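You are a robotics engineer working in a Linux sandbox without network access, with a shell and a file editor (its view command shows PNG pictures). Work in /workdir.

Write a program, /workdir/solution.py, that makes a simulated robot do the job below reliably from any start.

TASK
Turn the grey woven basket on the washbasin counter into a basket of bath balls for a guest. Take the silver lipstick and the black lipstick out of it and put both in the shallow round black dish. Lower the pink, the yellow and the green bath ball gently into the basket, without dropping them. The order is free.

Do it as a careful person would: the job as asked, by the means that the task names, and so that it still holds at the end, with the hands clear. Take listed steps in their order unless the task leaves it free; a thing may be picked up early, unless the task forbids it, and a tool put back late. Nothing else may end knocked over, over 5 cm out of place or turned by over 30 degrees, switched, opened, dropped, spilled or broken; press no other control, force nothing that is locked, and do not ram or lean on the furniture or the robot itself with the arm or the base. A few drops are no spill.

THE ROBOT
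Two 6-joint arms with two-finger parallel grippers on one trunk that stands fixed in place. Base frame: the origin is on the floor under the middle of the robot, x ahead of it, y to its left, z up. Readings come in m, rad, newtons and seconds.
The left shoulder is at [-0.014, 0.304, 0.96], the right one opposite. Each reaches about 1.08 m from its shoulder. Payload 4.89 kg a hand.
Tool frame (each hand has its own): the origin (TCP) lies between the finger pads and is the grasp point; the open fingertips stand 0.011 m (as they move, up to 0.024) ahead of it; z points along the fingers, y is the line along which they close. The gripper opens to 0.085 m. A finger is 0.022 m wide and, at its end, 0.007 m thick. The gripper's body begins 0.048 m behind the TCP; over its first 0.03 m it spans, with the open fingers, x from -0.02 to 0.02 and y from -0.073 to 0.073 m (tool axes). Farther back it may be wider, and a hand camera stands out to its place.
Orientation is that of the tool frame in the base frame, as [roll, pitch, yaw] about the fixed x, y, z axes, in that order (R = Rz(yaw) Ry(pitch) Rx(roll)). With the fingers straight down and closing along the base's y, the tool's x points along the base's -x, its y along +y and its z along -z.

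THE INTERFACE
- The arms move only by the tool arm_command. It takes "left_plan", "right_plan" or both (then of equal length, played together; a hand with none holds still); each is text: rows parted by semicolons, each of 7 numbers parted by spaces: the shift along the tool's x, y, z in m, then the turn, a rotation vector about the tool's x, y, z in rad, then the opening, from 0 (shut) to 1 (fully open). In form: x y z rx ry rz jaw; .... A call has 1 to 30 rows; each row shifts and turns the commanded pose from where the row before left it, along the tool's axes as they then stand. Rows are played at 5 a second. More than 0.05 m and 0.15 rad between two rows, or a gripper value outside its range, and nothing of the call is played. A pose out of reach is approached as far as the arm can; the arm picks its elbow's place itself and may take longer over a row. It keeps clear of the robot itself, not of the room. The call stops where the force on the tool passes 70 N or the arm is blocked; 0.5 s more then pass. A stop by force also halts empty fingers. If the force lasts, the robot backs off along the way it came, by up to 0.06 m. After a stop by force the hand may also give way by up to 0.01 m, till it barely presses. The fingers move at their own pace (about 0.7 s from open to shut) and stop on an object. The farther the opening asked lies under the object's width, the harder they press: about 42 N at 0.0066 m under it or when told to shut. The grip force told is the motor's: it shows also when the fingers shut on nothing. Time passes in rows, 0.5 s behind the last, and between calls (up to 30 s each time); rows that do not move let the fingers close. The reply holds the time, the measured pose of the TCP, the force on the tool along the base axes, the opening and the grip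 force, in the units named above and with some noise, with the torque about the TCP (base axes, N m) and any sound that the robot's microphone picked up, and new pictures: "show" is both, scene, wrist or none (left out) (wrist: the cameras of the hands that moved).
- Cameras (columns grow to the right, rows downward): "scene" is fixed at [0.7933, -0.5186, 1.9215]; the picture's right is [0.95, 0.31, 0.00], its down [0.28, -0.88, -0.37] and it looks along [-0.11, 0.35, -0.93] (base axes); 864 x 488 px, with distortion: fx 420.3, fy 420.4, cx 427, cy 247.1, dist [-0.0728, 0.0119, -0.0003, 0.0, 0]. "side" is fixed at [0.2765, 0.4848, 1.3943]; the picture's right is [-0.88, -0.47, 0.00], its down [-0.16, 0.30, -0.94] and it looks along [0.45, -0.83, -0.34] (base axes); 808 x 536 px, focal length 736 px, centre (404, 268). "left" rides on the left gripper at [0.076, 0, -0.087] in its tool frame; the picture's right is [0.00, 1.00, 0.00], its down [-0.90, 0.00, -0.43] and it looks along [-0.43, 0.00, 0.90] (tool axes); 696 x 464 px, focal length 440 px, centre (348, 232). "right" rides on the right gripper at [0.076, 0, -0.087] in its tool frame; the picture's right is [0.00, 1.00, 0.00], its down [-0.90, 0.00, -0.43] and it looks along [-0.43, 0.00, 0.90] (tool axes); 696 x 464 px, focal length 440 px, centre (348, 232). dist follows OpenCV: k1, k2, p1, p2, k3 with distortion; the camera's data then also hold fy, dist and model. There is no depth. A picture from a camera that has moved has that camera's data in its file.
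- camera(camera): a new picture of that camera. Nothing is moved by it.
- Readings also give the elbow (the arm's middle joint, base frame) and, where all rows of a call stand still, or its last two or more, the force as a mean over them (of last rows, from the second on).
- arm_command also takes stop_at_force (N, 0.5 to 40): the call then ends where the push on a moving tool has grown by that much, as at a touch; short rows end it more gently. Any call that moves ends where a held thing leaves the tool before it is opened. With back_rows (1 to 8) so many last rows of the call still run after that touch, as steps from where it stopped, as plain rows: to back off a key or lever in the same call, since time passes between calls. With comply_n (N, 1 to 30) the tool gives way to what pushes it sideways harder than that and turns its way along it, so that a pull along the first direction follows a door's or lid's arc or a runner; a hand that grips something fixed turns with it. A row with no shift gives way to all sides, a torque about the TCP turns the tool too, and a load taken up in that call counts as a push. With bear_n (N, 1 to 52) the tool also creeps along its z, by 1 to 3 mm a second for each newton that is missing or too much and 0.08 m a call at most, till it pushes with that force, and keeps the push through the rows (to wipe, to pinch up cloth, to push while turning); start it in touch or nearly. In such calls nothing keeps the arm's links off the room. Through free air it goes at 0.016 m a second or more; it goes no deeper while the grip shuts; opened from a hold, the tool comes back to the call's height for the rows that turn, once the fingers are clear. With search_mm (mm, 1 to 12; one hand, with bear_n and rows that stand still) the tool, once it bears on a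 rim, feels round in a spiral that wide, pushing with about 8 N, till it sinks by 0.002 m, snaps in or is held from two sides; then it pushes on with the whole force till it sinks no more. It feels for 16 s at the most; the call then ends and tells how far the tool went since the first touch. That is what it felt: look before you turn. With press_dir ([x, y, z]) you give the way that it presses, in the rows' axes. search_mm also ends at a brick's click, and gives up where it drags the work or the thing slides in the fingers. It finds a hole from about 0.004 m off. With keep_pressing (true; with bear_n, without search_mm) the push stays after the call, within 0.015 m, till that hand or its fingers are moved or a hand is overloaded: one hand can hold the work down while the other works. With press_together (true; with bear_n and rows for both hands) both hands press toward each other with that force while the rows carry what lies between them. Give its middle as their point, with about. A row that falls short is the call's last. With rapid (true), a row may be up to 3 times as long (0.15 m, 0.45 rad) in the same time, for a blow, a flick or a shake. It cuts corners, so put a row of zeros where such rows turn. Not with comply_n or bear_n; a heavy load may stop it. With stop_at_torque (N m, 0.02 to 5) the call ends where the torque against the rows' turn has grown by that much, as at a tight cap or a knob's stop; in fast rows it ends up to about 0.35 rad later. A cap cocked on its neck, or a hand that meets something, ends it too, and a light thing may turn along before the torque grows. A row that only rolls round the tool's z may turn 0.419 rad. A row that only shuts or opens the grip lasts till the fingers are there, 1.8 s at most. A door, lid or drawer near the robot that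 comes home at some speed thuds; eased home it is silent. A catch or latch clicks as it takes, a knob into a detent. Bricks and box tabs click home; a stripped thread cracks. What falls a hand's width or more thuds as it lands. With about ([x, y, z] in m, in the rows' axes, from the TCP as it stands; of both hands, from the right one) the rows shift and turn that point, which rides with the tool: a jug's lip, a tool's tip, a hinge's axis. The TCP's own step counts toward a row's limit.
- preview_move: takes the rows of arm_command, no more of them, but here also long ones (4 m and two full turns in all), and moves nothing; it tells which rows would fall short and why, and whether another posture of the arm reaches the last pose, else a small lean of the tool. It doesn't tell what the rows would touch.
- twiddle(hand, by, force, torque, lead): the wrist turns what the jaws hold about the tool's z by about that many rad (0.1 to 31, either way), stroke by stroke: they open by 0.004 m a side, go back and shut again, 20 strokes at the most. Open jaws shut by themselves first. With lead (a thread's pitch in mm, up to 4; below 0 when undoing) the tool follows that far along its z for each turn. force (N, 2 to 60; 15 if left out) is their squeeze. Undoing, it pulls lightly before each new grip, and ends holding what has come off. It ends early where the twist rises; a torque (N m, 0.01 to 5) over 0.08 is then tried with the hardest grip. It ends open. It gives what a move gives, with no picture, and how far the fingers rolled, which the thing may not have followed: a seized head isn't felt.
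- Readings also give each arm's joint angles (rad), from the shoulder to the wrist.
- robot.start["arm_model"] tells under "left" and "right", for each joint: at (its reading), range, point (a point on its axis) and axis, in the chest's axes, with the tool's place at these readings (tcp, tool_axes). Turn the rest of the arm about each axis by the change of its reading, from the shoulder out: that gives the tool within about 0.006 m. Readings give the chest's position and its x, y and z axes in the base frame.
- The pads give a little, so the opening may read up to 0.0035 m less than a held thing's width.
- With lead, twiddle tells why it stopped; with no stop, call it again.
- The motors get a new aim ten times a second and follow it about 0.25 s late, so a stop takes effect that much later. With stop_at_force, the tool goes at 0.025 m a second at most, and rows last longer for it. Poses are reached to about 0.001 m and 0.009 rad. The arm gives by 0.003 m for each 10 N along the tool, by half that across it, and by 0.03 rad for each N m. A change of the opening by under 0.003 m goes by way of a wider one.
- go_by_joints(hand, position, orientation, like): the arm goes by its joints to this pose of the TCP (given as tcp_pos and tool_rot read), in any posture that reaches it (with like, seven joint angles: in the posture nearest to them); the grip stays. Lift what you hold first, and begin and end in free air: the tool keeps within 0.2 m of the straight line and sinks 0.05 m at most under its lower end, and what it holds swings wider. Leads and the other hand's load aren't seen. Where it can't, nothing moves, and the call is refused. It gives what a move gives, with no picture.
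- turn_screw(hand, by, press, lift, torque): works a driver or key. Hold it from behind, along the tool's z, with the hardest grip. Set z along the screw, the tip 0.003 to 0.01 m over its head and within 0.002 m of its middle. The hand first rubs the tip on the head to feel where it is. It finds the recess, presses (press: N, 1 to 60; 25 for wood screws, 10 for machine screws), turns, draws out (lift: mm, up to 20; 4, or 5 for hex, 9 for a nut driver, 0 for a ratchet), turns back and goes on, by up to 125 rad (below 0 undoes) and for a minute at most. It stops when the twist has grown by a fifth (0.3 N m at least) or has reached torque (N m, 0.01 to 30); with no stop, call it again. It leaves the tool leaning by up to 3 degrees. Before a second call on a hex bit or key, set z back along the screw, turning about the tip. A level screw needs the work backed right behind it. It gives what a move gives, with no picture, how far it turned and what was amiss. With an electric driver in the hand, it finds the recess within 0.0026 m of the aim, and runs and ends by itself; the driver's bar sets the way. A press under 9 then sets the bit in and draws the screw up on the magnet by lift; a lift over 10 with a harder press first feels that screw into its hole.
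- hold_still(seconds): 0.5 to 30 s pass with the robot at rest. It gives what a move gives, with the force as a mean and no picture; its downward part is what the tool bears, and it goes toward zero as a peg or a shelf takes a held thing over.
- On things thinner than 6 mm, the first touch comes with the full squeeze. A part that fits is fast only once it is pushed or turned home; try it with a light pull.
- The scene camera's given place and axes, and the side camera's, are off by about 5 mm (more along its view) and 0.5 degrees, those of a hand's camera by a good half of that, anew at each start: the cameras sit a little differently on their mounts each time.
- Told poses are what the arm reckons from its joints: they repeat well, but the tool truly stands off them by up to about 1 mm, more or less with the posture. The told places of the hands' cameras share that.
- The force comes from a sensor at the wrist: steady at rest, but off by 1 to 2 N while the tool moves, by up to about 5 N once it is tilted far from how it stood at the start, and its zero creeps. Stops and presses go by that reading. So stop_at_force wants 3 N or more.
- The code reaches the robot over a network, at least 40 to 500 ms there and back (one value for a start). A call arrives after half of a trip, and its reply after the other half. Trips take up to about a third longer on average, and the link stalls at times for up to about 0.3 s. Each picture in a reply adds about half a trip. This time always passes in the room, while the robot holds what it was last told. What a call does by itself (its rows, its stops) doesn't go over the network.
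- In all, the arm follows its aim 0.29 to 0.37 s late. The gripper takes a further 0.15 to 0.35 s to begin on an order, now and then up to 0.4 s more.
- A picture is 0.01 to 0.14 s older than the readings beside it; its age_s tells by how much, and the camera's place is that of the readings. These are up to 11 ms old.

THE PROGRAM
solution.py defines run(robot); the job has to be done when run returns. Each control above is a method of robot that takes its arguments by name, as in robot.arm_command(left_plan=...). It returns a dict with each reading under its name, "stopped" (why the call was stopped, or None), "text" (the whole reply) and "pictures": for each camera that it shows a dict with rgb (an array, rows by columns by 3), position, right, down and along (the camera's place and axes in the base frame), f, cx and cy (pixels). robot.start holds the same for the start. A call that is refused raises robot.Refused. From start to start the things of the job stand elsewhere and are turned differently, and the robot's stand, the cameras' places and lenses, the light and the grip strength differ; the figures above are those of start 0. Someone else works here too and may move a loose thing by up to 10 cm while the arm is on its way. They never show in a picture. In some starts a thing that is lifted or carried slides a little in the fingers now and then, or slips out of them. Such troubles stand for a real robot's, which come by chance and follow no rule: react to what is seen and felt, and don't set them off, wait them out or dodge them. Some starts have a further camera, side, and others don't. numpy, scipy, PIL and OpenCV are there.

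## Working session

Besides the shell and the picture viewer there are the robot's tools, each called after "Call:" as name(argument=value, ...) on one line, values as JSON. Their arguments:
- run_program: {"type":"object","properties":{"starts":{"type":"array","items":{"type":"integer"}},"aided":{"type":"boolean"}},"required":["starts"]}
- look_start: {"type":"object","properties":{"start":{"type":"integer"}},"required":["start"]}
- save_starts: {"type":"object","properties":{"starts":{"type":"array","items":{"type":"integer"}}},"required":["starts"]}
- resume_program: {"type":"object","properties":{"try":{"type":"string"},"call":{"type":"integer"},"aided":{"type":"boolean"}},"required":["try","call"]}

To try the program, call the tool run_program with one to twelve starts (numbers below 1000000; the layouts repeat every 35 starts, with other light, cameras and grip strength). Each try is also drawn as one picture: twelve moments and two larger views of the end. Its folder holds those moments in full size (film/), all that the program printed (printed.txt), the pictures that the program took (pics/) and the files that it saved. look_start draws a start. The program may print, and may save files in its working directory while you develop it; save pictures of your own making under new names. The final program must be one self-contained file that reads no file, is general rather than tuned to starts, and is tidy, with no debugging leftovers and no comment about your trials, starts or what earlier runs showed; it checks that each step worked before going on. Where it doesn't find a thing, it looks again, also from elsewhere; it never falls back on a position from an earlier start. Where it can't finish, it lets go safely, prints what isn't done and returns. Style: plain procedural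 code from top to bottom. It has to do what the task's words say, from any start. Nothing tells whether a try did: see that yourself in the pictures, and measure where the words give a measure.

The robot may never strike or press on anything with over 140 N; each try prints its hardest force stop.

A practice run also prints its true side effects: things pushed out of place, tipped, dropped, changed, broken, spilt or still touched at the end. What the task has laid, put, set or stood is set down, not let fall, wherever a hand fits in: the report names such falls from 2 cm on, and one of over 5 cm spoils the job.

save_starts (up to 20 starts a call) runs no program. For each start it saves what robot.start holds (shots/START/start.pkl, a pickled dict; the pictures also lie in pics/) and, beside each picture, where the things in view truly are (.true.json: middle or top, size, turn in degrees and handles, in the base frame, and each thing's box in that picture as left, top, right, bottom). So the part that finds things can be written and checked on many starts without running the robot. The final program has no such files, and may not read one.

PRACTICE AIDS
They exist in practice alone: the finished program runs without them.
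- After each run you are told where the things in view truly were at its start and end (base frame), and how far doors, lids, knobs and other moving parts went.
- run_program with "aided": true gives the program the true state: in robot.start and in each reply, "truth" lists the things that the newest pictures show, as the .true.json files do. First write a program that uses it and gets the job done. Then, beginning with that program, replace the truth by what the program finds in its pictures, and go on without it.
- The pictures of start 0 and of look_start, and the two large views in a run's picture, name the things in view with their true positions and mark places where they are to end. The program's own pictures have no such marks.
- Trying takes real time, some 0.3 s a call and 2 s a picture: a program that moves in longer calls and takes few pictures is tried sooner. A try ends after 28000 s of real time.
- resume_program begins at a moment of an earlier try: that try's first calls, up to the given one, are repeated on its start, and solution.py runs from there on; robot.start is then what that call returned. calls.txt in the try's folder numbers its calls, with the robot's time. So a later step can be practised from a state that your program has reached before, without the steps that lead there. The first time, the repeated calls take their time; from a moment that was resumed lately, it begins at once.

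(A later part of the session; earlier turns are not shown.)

View /workdir/v/pv.png

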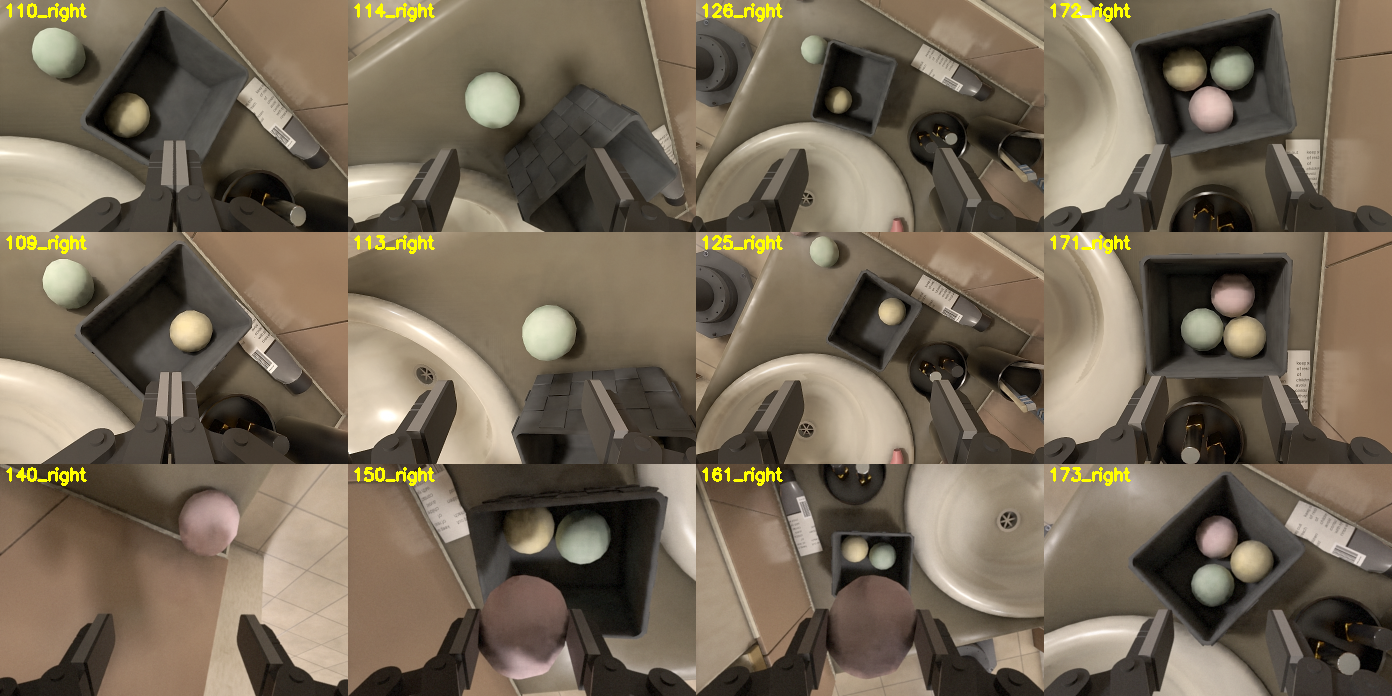

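Call:
run_program(starts=[14003,14010,14031,14004,14030,14032,14034,14026,14013,14000,14029,14019])

```text
start 14003: the program ran to its end; ended at 327 s after 168 calls; force stops 0; side effects: none; picture: runs/042_start14003/film.png
truly, at the start (base frame, m): lipstick middle [0.824, 0.048, 0.887], turned -80.0 degrees; ring dish middle [0.96, 0.041, 0.912], turned -90.0 degrees; lipstick middle [0.78, 0.018, 0.887], turned -80.0 degrees; bath fizzer middle [0.676, 0.064, 0.874], turned -130.0 degrees; woven basket middle [0.8, 0.06, 0.894], turned -90.0 degrees; bath fizzer middle [0.592, 0.08, 0.874], turned -103.0 degrees; bath fizzer middle [0.638, -0.011, 0.874], turned -5.0 degrees; room spray bottle middle [0.654, 0.233, 1.179], turned -160.0 degrees; scent refill box middle [0.715, 0.228, 1.169], turned -84.0 degrees; candle glass middle [0.648, 0.358, 1.117], turned -90.0 degrees; first aid tin lid middle [0.612, 0.468, 1.155], turned to -0.0 degrees (shut 0.0, open 100.0); first aid tin middle [0.612, 0.468, 1.111], turned -90.0 degrees
truly, at the end (base frame, m): lipstick middle [0.943, 0.041, 0.888], turned -65.0 degrees; ring dish middle [0.96, 0.041, 0.912], turned -90.0 degrees; lipstick middle [0.957, 0.07, 0.888], turned -47.0 degrees; bath fizzer middle [0.753, 0.069, 0.878], turned -118.0 degrees; woven basket middle [0.776, 0.05, 0.894], turned -90.0 degrees; bath fizzer middle [0.792, 0.028, 0.878], turned 100.0 degrees; bath fizzer middle [0.8, 0.084, 0.878], turned -10.0 degrees; room spray bottle middle [0.654, 0.233, 1.179], turned -160.0 degrees; scent refill box middle [0.715, 0.228, 1.169], turned -84.0 degrees; candle glass middle [0.648, 0.358, 1.117], turned -90.0 degrees; first aid tin lid middle [0.612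, 0.468, 1.155], turned to -0.0 degrees (shut 0.0, open 100.0); first aid tin middle [0.612, 0.468, 1.111], turned -90.0 degrees
truly, parts that move: first aid tin lid turns from 0 (shut) to 100 (open) degrees: -0 at the start, -0 to -0 on the way, -0 at the end; soap dispenser pump slides from 0 (shut) to 14 (open) mm: -0 at the start, -0 to -0 on the way, -0 at the end
Done: the lipsticks are in the dish, the balls in the basket.

start 14010: the program ran to its end; ended at 377 s after 159 calls; force stops 0; side effects: none; picture: runs/042_start14010/film.png
truly, at the start (base frame, m): lipstick middle [0.874, -0.102, 0.887], turned -80.0 degrees; ring dish middle [1.01, -0.109, 0.912], turned -90.0 degrees; lipstick middle [0.83, -0.132, 0.887], turned -80.0 degrees; bath fizzer middle [0.735, 0.018, 0.874], turned 42.0 degrees; woven basket middle [0.85, -0.09, 0.894], turned -90.0 degrees; bath fizzer middle [0.74, -0.063, 0.874], turned 13.0 degrees; bath fizzer middle [0.658, -0.105, 0.874], turned 117.0 degrees; first aid tin middle [0.662, 0.318, 1.111], turned -90.0 degrees; first aid tin lid middle [0.662, 0.318, 1.155], turned to -0.0 degrees (shut 0.0, open 100.0); candle glass middle [0.698, 0.208, 1.117], turned -90.0 degrees; toothpaste box middle [0.684, 0.414, 1.13], turned -87.0 degrees; green purge knob middle [0.639, 0.306, 1.352], turned to 0.0 degrees (shut 0.0, open 90.0); eucalyptus lotion bottle middle [0.765, 0.302, 1.159], turned -70.0 degrees; room spray bottle middle [0.704, 0.083, 1.179], turned -160.0 degrees; spray trigger middle [0.695, 0.108, 1.238], turned to -0.0 degrees (shut 0.0, open 22.0); eucalyptus lotion bottle cap middle [0.765, 0.302, 1.237], turned -70.0 degrees
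truly, at the end (base frame, m): lipstick middle [1.001, -0.091, 0.888], turned -55.0 degrees; ring dish middle [1.01, -0.109, 0.912], turned -90.0 degrees; lipstick middle [0.988, -0.126, 0.888], turned -48.0 degrees; bath fizzer middle [0.829, -0.108, 0.891], turned -57.0 degrees; woven basket middle [0.846, -0.091, 0.894], turned -91.0 degrees; bath fizzer middle [0.861, -0.073, 0.878], turned 19.0 degrees; bath fizzer middle [0.871, -0.125, 0.878], turned 100.0 degrees; first aid tin middle [0.662, 0.318, 1.111], turned -90.0 degrees; first aid tin lid middle [0.662, 0.318, 1.155], turned to -0.0 degrees (shut 0.0, open 100.0); candle glass middle [0.698, 0.208, 1.117], turned -90.0 degrees; toothpaste box middle [0.684, 0.414, 1.13], turned -87.0 degrees; green purge knob middle [0.639, 0.306, 1.352], turned to 0.0 degrees (shut 0.0, open 90.0); eucalyptus lotion bottle middle [0.765, 0.302, 1.159], turned -70.0 degrees; room spray bottle middle [0.704, 0.083, 1.179], turned -160.0 degrees; spray trigger middle [0.695, 0.108, 1.238], turned to -0.0 degrees (shut 0.0, open 22.0); eucalyptus lotion bottle cap middle [0.765, 0.302, 1.237], turned -70.0 degrees
truly, parts that move: first aid tin lid turns from 0 (shut) to 100 (open) degrees: -0 at the start, -0 to -0 on the way, -0 at the end; green purge knob turns from 0 (shut) to 90 (open) degrees: 0 at the start, 0 to 0 on the way, 0 at the end; spray trigger turns from 0 (shut) to 22 (open) degrees: -0 at the start, -0 to -0 on the way, -0 at the end; soap dispenser pump slides from 0 (shut) to 14 (open) mm: -0 at the start, -0 to -0 on the way, -0 at the end
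Done: the lipsticks are in the dish, the balls in the basket.

start 14031: the program ran to its end; ended at 295 s after 152 calls; force stops 0; side effects: none; picture: runs/042_start14031/film.png
truly, at the start (base frame, m): lipstick middle [0.803, 0.027, 0.887], turned -63.0 degrees; ring dish middle [0.96, 0.041, 0.912], turned -90.0 degrees; lipstick middle [0.77, -0.014, 0.887], turned -63.0 degrees; bath fizzer middle [0.639, 0.162, 0.874], turned 60.0 degrees; woven basket middle [0.777, 0.032, 0.894], turned -73.0 degrees; bath fizzer middle [0.63, 0.08, 0.874], turned -90.0 degrees; bath fizzer middle [0.648, -0.006, 0.874], turned 143.0 degrees; room spray bottle middle [0.654, 0.233, 1.179], turned -160.0 degrees; green purge knob middle [0.589, 0.456, 1.352], turned to 0.0 degrees (shut 0.0, open 90.0); heater stop valve middle [0.638, 0.421, 1.378], turned to 90.0 degrees (shut 0.0, open 90.0); candle glass middle [0.648, 0.358, 1.117], turned -90.0 degrees; scent refill box middle [0.715, 0.228, 1.169], turned -84.0 degrees; first aid tin lid middle [0.612, 0.468, 1.155], turned to -0.0 degrees (shut 0.0, open 100.0); first aid tin middle [0.612, 0.468, 1.111], turned -90.0 degrees
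truly, at the end (base frame, m): lipstick middle [0.945, 0.052, 0.888], turned -33.0 degrees; ring dish middle [0.96, 0.041, 0.912], turned -90.0 degrees; lipstick middle [0.95, 0.018, 0.888], turned -34.0 degrees; bath fizzer middle [0.755, 0.008, 0.878], turned -17.0 degrees; woven basket middle [0.774, 0.031, 0.894], turned -74.0 degrees; bath fizzer middle [0.782, 0.053, 0.878], turned -96.0 degrees; bath fizzer middle [0.807, 0.004, 0.878], turned 146.0 degrees; room spray bottle middle [0.654, 0.233, 1.179], turned -160.0 degrees; green purge knob middle [0.589, 0.456, 1.352], turned to 0.0 degrees (shut 0.0, open 90.0); heater stop valve middle [0.638, 0.421, 1.378], turned to 90.0 degrees (shut 0.0, open 90.0); candle glass middle [0.648, 0.358, 1.117], turned -90.0 degrees; scent refill box middle [0.715, 0.228, 1.169], turned -84.0 degrees; first aid tin lid middle [0.612, 0.468, 1.155], turned to -0.0 degrees (shut 0.0, open 100.0); first aid tin middle [0.612, 0.468, 1.111], turned -90.0 degrees
truly, parts that move: green purge knob turns from 0 (shut) to 90 (open) degrees: 0 at the start, 0 to 0 on the way, 0 at the end; heater stop valve turns from 0 (shut) to 90 (open) degrees: 90 at the start, 90 to 90 on the way, 90 at the end; first aid tin lid turns from 0 (shut) to 100 (open) degrees: -0 at the start, -0 to -0 on the way, -0 at the end; soap dispenser pump slides from 0 (shut) to 14 (open) mm: -0 at the start, -0 to -0 on the way, -0 at the end
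Done: the lipsticks are in the dish, the balls in the basket.

start 14004: the program ran to its end; ended at 322 s after 158 calls; force stops 0; side effects: none; picture: runs/042_start14004/film.png
truly, at the start (base frame, m): lipstick middle [0.811, -0.245, 0.887], turned 150.0 degrees; ring dish middle [0.92, -0.437, 0.912], turned -135.0 degrees; lipstick middle [0.816, -0.192, 0.887], turned 150.0 degrees; bath fizzer middle [0.759, -0.111, 0.874], turned 97.0 degrees; woven basket middle [0.836, -0.235, 0.894], turned 140.0 degrees; bath fizzer middle [0.727, -0.185, 0.874], turned -45.0 degrees; bath fizzer middle [0.67, -0.235, 0.874], turned -51.0 degrees; room spray bottle middle [0.839, -0.086, 1.179], turned 155.0 degrees; spray trigger middle [0.851, -0.061, 1.238], turned to -0.0 degrees (shut 0.0, open 22.0)
truly, at the end (base frame, m): lipstick middle [0.904, -0.428, 0.888], turned 67.0 degrees; ring dish middle [0.92, -0.437, 0.912], turned -135.0 degrees; lipstick middle [0.944, -0.438, 0.888], turned -11.0 degrees; bath fizzer middle [0.816, -0.228, 0.887], turned 111.0 degrees; woven basket middle [0.812, -0.26, 0.894], turned 140.0 degrees; bath fizzer middle [0.819, -0.284, 0.878], turned -137.0 degrees; bath fizzer middle [0.772, -0.26, 0.878], turned -18.0 degrees; room spray bottle middle [0.839, -0.086, 1.179], turned 155.0 degrees; spray trigger middle [0.851, -0.061, 1.238], turned to -0.0 degrees (shut 0.0, open 22.0)
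truly, parts that move: spray trigger turns from 0 (shut) to 22 (open) degrees: -0 at the start, -0 to -0 on the way, -0 at the end; soap dispenser pump slides from 0 (shut) to 14 (open) mm: -0 at the start, -0 to -0 on the way, -0 at the end; first aid tin lid turns from 0 (shut) to 100 (open) degrees: -0 at the start, -0 to -0 on the way, -0 at the end
Done: the lipsticks are in the dish, the balls in the basket.

start 14030: the program ran to its end; ended at 264 s after 135 calls; force stops 0; side effects: none; picture: runs/042_start14030/film.png
truly, at the start (base frame, m): lipstick middle [0.829, -0.337, 0.887], turned -125.0 degrees; ring dish middle [0.92, -0.437, 0.912], turned -135.0 degrees; bath fizzer middle [0.763, -0.224, 0.874], turned -41.0 degrees; woven basket middle [0.82, -0.311, 0.894], turned -135.0 degrees; bath fizzer middle [0.714, -0.177, 0.874], turned -135.0 degrees; bath fizzer middle [0.644, -0.22, 0.874], turned -171.0 degrees; lipstick cap middle [0.776, -0.327, 0.904], turned -125.0 degrees; basin tap lever middle [0.707, -0.698, 0.953], turned to -0.0 degrees (shut 0.0, open 25.0); lipstick cap middle [0.829, -0.337, 0.904], turned -125.0 degrees
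truly, at the end (base frame, m): lipstick middle [0.906, -0.389, 0.888], turned 115.0 degrees; ring dish middle [0.907, -0.41, 0.912], turned -136.0 degrees; lipstick middle [0.888, -0.42, 0.888], turned 100.0 degrees; bath fizzer middle [0.816, -0.28, 0.878], turned -17.0 degrees; woven basket middle [0.821, -0.31, 0.894], turned -135.0 degrees; bath fizzer middle [0.861, -0.305, 0.878], turned -140.0 degrees; bath fizzer middle [0.818, -0.335, 0.878], turned -76.0 degrees; basin tap lever middle [0.707, -0.698, 0.953], turned to -0.0 degrees (shut 0.0, open 25.0)
truly, parts that move: basin tap lever turns from 0 (shut) to 25 (open) degrees: -0 at the start, -0 to -0 on the way, -0 at the end; spray trigger turns from 0 (shut) to 22 (open) degrees: -0 at the start, -0 to -0 on the way, -0 at the end; soap dispenser pump slides from 0 (shut) to 14 (open) mm: -0 at the start, -0 to -0 on the way, -0 at the end; left vanity door turns from 0 (shut) to 88 (open) degrees: 0 at the start, 0 to 0 on the way, 0 at the end
Done: the lipsticks are in the dish, the balls in the basket.

start 14032: the program ran to its end; ended at 366 s after 160 calls; force stops 0; side effects: none; picture: runs/042_start14032/film.png
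truly, at the start (base frame, m): ring dish middle [0.92, -0.437, 0.912], turned -135.0 degrees; bath fizzer middle [0.778, -0.141, 0.874], turned -135.0 degrees; woven basket middle [0.806, -0.332, 0.894], turned -128.0 degrees; bath fizzer middle [0.708, -0.167, 0.874], turned 145.0 degrees; bath fizzer middle [0.65, -0.233, 0.874], turned 107.0 degrees; basin tap lever middle [0.707, -0.698, 0.953], turned to -0.0 degrees (shut 0.0, open 25.0)
truly, at the end (base frame, m): lipstick middle [0.902, -0.435, 0.888], turned -116.0 degrees; ring dish middle [0.92, -0.437, 0.912], turned -135.0 degrees; lipstick middle [0.931, -0.419, 0.888], turned -1.0 degrees; bath fizzer middle [0.837, -0.328, 0.878], turned -112.0 degrees; woven basket middle [0.808, -0.33, 0.894], turned -128.0 degrees; bath fizzer middle [0.783, -0.331, 0.878], turned 59.0 degrees; bath fizzer middle [0.81, -0.286, 0.878], turned 102.0 degrees; basin tap lever middle [0.707, -0.698, 0.953], turned to -0.0 degrees (shut 0.0, open 25.0)
truly, parts that move: basin tap lever turns from 0 (shut) to 25 (open) degrees: -0 at the start, -0 to -0 on the way, -0 at the end; spray trigger turns from 0 (shut) to 22 (open) degrees: -0 at the start, -0 to -0 on the way, -0 at the end; soap dispenser pump slides from 0 (shut) to 14 (open) mm: -0 at the start, -0 to -0 on the way, -0 at the end; first aid tin lid turns from 0 (shut) to 100 (open) degrees: -0 at the start, -0 to -0 on the way, -0 at the end
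Setback: the things are not where they were
Setback: the grip missed
Done: the lipsticks are in the dish, the balls in the basket.

start 14034: the program ran to its end; ended at 355 s after 170 calls; force stops 0; side effects: none; picture: runs/042_start14034/film.png
truly, at the start (base frame, m): lipstick middle [0.398, -0.824, 0.887], turned -170.0 degrees; ring dish middle [0.391, -0.96, 0.912], turned 180.0 degrees; lipstick middle [0.368, -0.78, 0.887], turned -170.0 degrees; bath fizzer middle [0.5, -0.65, 0.874], turned -180.0 degrees; woven basket middle [0.41, -0.8, 0.894], turned -180.0 degrees; bath fizzer middle [0.43, -0.677, 0.874], turned 162.0 degrees; bath fizzer middle [0.401, -0.592, 0.874], turned -78.0 degrees; room spray bottle middle [0.583, -0.654, 1.179], turned 110.0 degrees; spray trigger middle [0.608, -0.645, 1.238], turned to -0.0 degrees (shut 0.0, open 22.0); scent refill box middle [0.578, -0.715, 1.169], turned -174.0 degrees; candle glass middle [0.708, -0.648, 1.117], turned 180.0 degrees; lipstick cap middle [0.368, -0.78, 0.904], turned -170.0 degrees
truly, at the end (base frame, m): lipstick middle [0.409, -0.95, 0.888], turned -175.0 degrees; ring dish middle [0.392, -0.96, 0.912], turned 180.0 degrees; lipstick middle [0.364, -0.951, 0.888], turned -120.0 degrees; bath fizzer middle [0.431, -0.826, 0.878], turned -78.0 degrees; woven basket middle [0.41, -0.801, 0.894], turned 180.0 degrees; bath fizzer middle [0.39, -0.785, 0.878], turned -82.0 degrees; bath fizzer middle [0.444, -0.776, 0.878], turned 20.0 degrees; room spray bottle middle [0.583, -0.654, 1.179], turned 110.0 degrees; spray trigger middle [0.608, -0.645, 1.238], turned to -0.0 degrees (shut 0.0, open 22.0); scent refill box middle [0.578, -0.715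, 1.169], turned -174.0 degrees; candle glass middle [0.708, -0.648, 1.117], turned 180.0 degrees
truly, parts that move: spray trigger turns from 0 (shut) to 22 (open) degrees: -0 at the start, -0 to -0 on the way, -0 at the end; soap dispenser pump slides from 0 (shut) to 14 (open) mm: -0 at the start, -0 to -0 on the way, -0 at the end; left vanity door turns from 0 (shut) to 88 (open) degrees: 0 at the start, 0 to 0 on the way, 0 at the end; heater stop valve turns from 0 (shut) to 90 (open) degrees: 90 at the start, 90 to 90 on the way, 90 at the end
Setback: the grip missed
Setback: the ball could not be lowered nearer than 21 mm to the basket's floor
Done: the lipsticks are in the dish, the balls in the basket.

start 14026: the program ran to its end; ended at 253 s after 130 calls; force stops 0; side effects: none; picture: runs/042_start14026/film.png
truly, at the start (base frame, m): lipstick middle [0.793, -0.337, 0.887], turned -120.0 degrees; ring dish middle [0.905, -0.4, 0.912], turned -34.0 degrees; lipstick middle [0.74, -0.332, 0.887], turned -120.0 degrees; bath fizzer middle [0.794, -0.134, 0.874], turned -76.0 degrees; woven basket middle [0.782, -0.313, 0.894], turned -130.0 degrees; bath fizzer middle [0.714, -0.177, 0.874], turned -135.0 degrees; bath fizzer middle [0.66, -0.247, 0.874], turned -33.0 degrees; basin tap lever middle [0.707, -0.698, 0.953], turned to -0.0 degrees (shut 0.0, open 25.0); lipstick cap middle [0.74, -0.332, 0.904], turned -120.0 degrees
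truly, at the end (base frame, m): lipstick middle [0.905, -0.378, 0.888], turned 115.0 degrees; ring dish middle [0.905, -0.4, 0.912], turned -34.0 degrees; lipstick middle [0.884, -0.408, 0.888], turned -122.0 degrees; bath fizzer middle [0.776, -0.28, 0.887], turned 11.0 degrees; woven basket middle [0.785, -0.312, 0.894], turned -130.0 degrees; bath fizzer middle [0.784, -0.335, 0.878], turned 102.0 degrees; bath fizzer middle [0.825, -0.302, 0.878], turned 9.0 degrees; basin tap lever middle [0.707, -0.698, 0.953], turned to -0.0 degrees (shut 0.0, open 25.0)
truly, parts that move: basin tap lever turns from 0 (shut) to 25 (open) degrees: -0 at the start, -0 to -0 on the way, -0 at the end; spray trigger turns from 0 (shut) to 22 (open) degrees: -0 at the start, -0 to -0 on the way, -0 at the end; soap dispenser pump slides from 0 (shut) to 14 (open) mm: -0 at the start, -0 to -0 on the way, -0 at the end
Done: the lipsticks are in the dish, the balls in the basket.

start 14013: the program ran to its end; ended at 331 s after 145 calls; force stops 0; side effects: none; picture: runs/042_start14013/film.png
truly, at the start (base frame, m): lipstick middle [0.808, -0.369, 0.887], turned -129.0 degrees; ring dish middle [0.896, -0.467, 0.912], turned 118.0 degrees; bath fizzer middle [0.778, -0.212, 0.874], turned -135.0 degrees; woven basket middle [0.801, -0.343, 0.894], turned -139.0 degrees; bath fizzer middle [0.714, -0.247, 0.874], turned -135.0 degrees; bath fizzer middle [0.659, -0.297, 0.874], turned -56.0 degrees
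truly, at the end (base frame, m): lipstick middle [0.877, -0.477, 0.888], turned 166.0 degrees; ring dish middle [0.896, -0.467, 0.912], turned 118.0 degrees; lipstick middle [0.916, -0.457, 0.888], turned -167.0 degrees; bath fizzer middle [0.804, -0.361, 0.887], turned 151.0 degrees; woven basket middle [0.8, -0.331, 0.894], turned -141.0 degrees; bath fizzer middle [0.805, -0.302, 0.878], turned -90.0 degrees; bath fizzer middle [0.757, -0.333, 0.878], turned -70.0 degrees
truly, parts that move: spray trigger turns from 0 (shut) to 22 (open) degrees: -0 at the start, -0 to -0 on the way, -0 at the end; soap dispenser pump slides from 0 (shut) to 14 (open) mm: -0 at the start, -0 to -0 on the way, -0 at the end; first aid tin lid turns from 0 (shut) to 100 (open) degrees: -0 at the start, -0 to -0 on the way, -0 at the end
Done: the lipsticks are in the dish, the balls in the basket.

start 14000: the program ran to its end; ended at 274 s after 134 calls; force stops 0; side effects: none; picture: runs/042_start14000/film.png
truly, at the start (base frame, m): lipstick middle [0.829, -0.336, 0.887], turned -125.0 degrees; ring dish middle [0.92, -0.437, 0.912], turned -135.0 degrees; bath fizzer middle [0.815, -0.167, 0.874], turned -134.0 degrees; woven basket middle [0.82, -0.311, 0.894], turned -135.0 degrees; bath fizzer middle [0.65, -0.204, 0.874], turned -65.0 degrees; bath fizzer middle [0.707, -0.276, 0.874], turned -38.0 degrees; basin tap lever middle [0.707, -0.698, 0.953], turned to -0.0 degrees (shut 0.0, open 25.0); basin tap heat collar middle [0.72, -0.711, 0.936], turned to 0.0 degrees (shut 45.0, open -45.0); lipstick cap middle [0.776, -0.327, 0.904], turned -125.0 degrees; soap dispenser pump middle [0.907, -0.566, 1.029], slid to -0.0 (shut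 0.0, open 0.014); worn soap middle [0.782, -0.619, 0.883], turned -123.0 degrees; lipstick cap middle [0.829, -0.336, 0.904], turned -125.0 degrees
truly, at the end (base frame, m): lipstick middle [0.906, -0.424, 0.888], turned -127.0 degrees; ring dish middle [0.92, -0.437, 0.912], turned -135.0 degrees; lipstick middle [0.939, -0.426, 0.888], turned -20.0 degrees; bath fizzer middle [0.821, -0.284, 0.878], turned -87.0 degrees; woven basket middle [0.824, -0.311, 0.894], turned -135.0 degrees; bath fizzer middle [0.866, -0.306, 0.878], turned -62.0 degrees; bath fizzer middle [0.82, -0.336, 0.878], turned 6.0 degrees; basin tap lever middle [0.707, -0.698, 0.953], turned to -0.0 degrees (shut 0.0, open 25.0); basin tap heat collar middle [0.72, -0.711, 0.936], turned to 0.0 degrees (shut 45.0, open -45.0); soap dispenser pump middle [0.907, -0.566, 1.029], slid to -0.0 (shut 0.0, open 0.014); worn soap middle [0.782, -0.619, 0.883], turned -123.0 degrees
truly, parts that move: basin tap lever turns from 0 (shut) to 25 (open) degrees: -0 at the start, -0 to -0 on the way, -0 at the end; basin tap heat collar turns from 45 (shut) to -45 (open) degrees: 0 at the start, 0 to 0 on the way, 0 at the end; soap dispenser pump slides from 0 (shut) to 14 (open) mm: -0 at the start, -0 to -0 on the way, -0 at the end; spray trigger turns from 0 (shut) to 22 (open) degrees: -0 at the start, -0 to -0 on the way, -0 at the end
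Done: the lipsticks are in the dish, the balls in the basket.

start 14029: the program ran to its end; ended at 282 s after 134 calls; force stops 0; side effects: none; picture: runs/042_start14029/film.png
truly, at the start (base frame, m): lipstick middle [0.793, -0.372, 0.887], turned -125.0 degrees; ring dish middle [0.885, -0.473, 0.912], turned -135.0 degrees; bath fizzer middle [0.709, -0.138, 0.874], turned 85.0 degrees; woven basket middle [0.785, -0.346, 0.894], turned -135.0 degrees; bath fizzer middle [0.679, -0.212, 0.874], turned -135.0 degrees; bath fizzer middle [0.729, -0.261, 0.874], turned -64.0 degrees; lipstick cap middle [0.741, -0.362, 0.904], turned -125.0 degrees; room spray bottle middle [0.804, -0.121, 1.179], turned 155.0 degrees; lipstick cap middle [0.793, -0.372, 0.904], turned -125.0 degrees; spray trigger middle [0.815, -0.096, 1.238], turned to -0.0 degrees (shut 0.0, open 22.0); basin tap lever middle [0.671, -0.733, 0.953], turned to -0.0 degrees (shut 0.0, open 25.0)
truly, at the end (base frame, m): lipstick middle [0.869, -0.463, 0.888], turned -125.0 degrees; ring dish middle [0.885, -0.473, 0.912], turned -135.0 degrees; lipstick middle [0.9, -0.45, 0.888], turned 0.0 degrees; bath fizzer middle [0.752, -0.341, 0.878], turned 1.0 degrees; woven basket middle [0.783, -0.346, 0.894], turned -135.0 degrees; bath fizzer middle [0.778, -0.386, 0.878], turned -133.0 degrees; bath fizzer middle [0.809, -0.341, 0.878], turned -117.0 degrees; room spray bottle middle [0.804, -0.121, 1.179], turned 155.0 degrees; spray trigger middle [0.815, -0.096, 1.238], turned to -0.0 degrees (shut 0.0, open 22.0); basin tap lever middle [0.671, -0.733, 0.953], turned to -0.0 degrees (shut 0.0, open 25.0)
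truly, parts that move: spray trigger turns from 0 (shut) to 22 (open) degrees: -0 at the start, -0 to -0 on the way, -0 at the end; basin tap lever turns from 0 (shut) to 25 (open) degrees: -0 at the start, -0 to -0 on the way, -0 at the end; soap dispenser pump slides from 0 (shut) to 14 (open) mm: -0 at the start, -0 to -0 on the way, -0 at the end; first aid tin lid turns from 0 (shut) to 100 (open) degrees: -0 at the start, -0 to -0 on the way, -0 at the end
Done: the lipsticks are in the dish, the balls in the basket.

start 14019: the program ran to its end; ended at 342 s after 148 calls; force stops 0; side effects: none; picture: runs/042_start14019/film.png
truly, at the start (base frame, m): lipstick middle [0.795, -0.279, 0.887], turned 44.0 degrees; ring dish middle [0.92, -0.437, 0.912], turned -135.0 degrees; lipstick middle [0.844, -0.299, 0.887], turned 44.0 degrees; bath fizzer middle [0.627, -0.209, 0.874], turned 54.0 degrees; woven basket middle [0.798, -0.306, 0.894], turned 34.0 degrees; bath fizzer middle [0.738, -0.107, 0.874], turned 117.0 degrees; bath fizzer middle [0.686, -0.247, 0.874], turned -135.0 degrees
truly, at the end (base frame, m): lipstick middle [0.931, -0.42, 0.888], turned -109.0 degrees; ring dish middle [0.92, -0.437, 0.912], turned -135.0 degrees; lipstick middle [0.895, -0.429, 0.888], turned -16.0 degrees; bath fizzer middle [0.783, -0.343, 0.878], turned 50.0 degrees; woven basket middle [0.796, -0.304, 0.894], turned 33.0 degrees; bath fizzer middle [0.767, -0.292, 0.878], turned 20.0 degrees; bath fizzer middle [0.82, -0.305, 0.878], turned -123.0 degrees
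truly, parts that move: spray trigger turns from 0 (shut) to 22 (open) degrees: -0 at the start, -0 to -0 on the way, -0 at the end; soap dispenser pump slides from 0 (shut) to 14 (open) mm: -0 at the start, -0 to -0 on the way, -0 at the end; left vanity door turns from 0 (shut) to 88 (open) degrees: 0 at the start, 0 to 0 on the way, 0 at the end; first aid tin lid turns from 0 (shut) to 100 (open) degrees: -0 at the start, -0 to -0 on the way, -0 at the end
Done: the lipsticks are in the dish, the balls in the basket.
```

```bash
cd /workdir; cat > t_sheet.py <<'EOF'
import glob,cv2,numpy as np
def pics(r): return sorted(f for f in glob.glob(f'runs/{r}/pics/*.png') if not f.split('/')[-1].startswith('000'))
def tile(f,label):
    im=cv2.imread(f); im=(255*(im/255)**.7).astype(np.uint8); im=cv2.resize(im,(348,232),interpolation=cv2.INTER_AREA); cv2.putText(im,label,(4,16),0,.55,(0,255,255),2); return im
ims=[tile(pics(r[5:])[-2],r[-5:]+' end') for r in sorted(glob.glob('runs/042_*'))]
for r,which in(('042_start14032',1),('042_start14034',0)):
    n=0; at=[]
    for l in open(f'runs/{r}/calls.txt'):
        n+='camera' in l
        if 'hold_still' in l: at.append(n)
    P=pics(r); k=at[which]
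    ims+=[tile(P[i],r[-5:]+(' before' if i<k else ' after')) for i in range(k-2,k+2)]
cv2.imwrite('v/pv.png',np.vstack([np.hstack(ims[i:i+4]) for i in range(0,len(ims),4)]))
EOF
python t_sheet.py; md5sum solution.py final_v5.py runs/042_start14019/solution.py; grep -nE "#.*(start [0-9]|trial|run[s]? [0-9]|earlier|debug)" solution.py; grep -n "print(" solution.py
```

```text
476711cd4c4e44bd210c5e0bb1584018  solution.py
476711cd4c4e44bd210c5e0bb1584018  final_v5.py
476711cd4c4e44bd210c5e0bb1584018  runs/042_start14019/solution.py
1662:    print("Setback:", setback)
1667:        print("Setback: the hand has lost what it held")
1672:        print("Setback:", further)
1716:        print("Not done:", "; ".join(undone))
1718:        print("Done: the lipsticks are in the dish, the balls in the basket.")
1726:        print("Not done: %s, so nothing was moved." % reason)
```

View /workdir/v/pv.png

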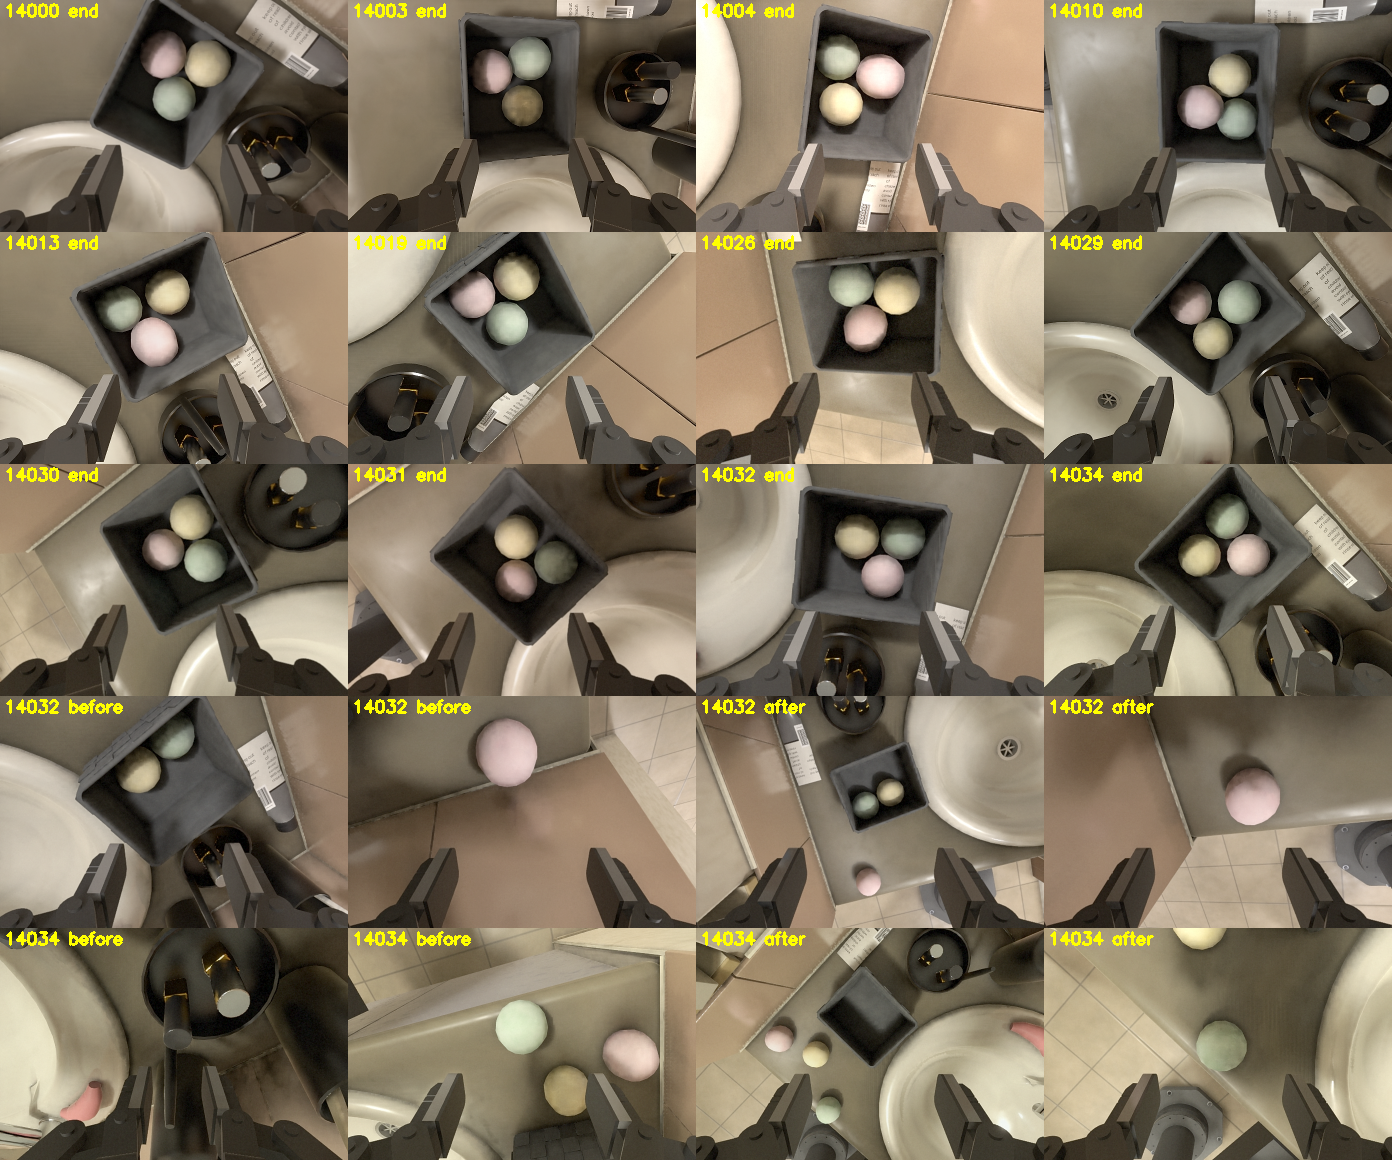

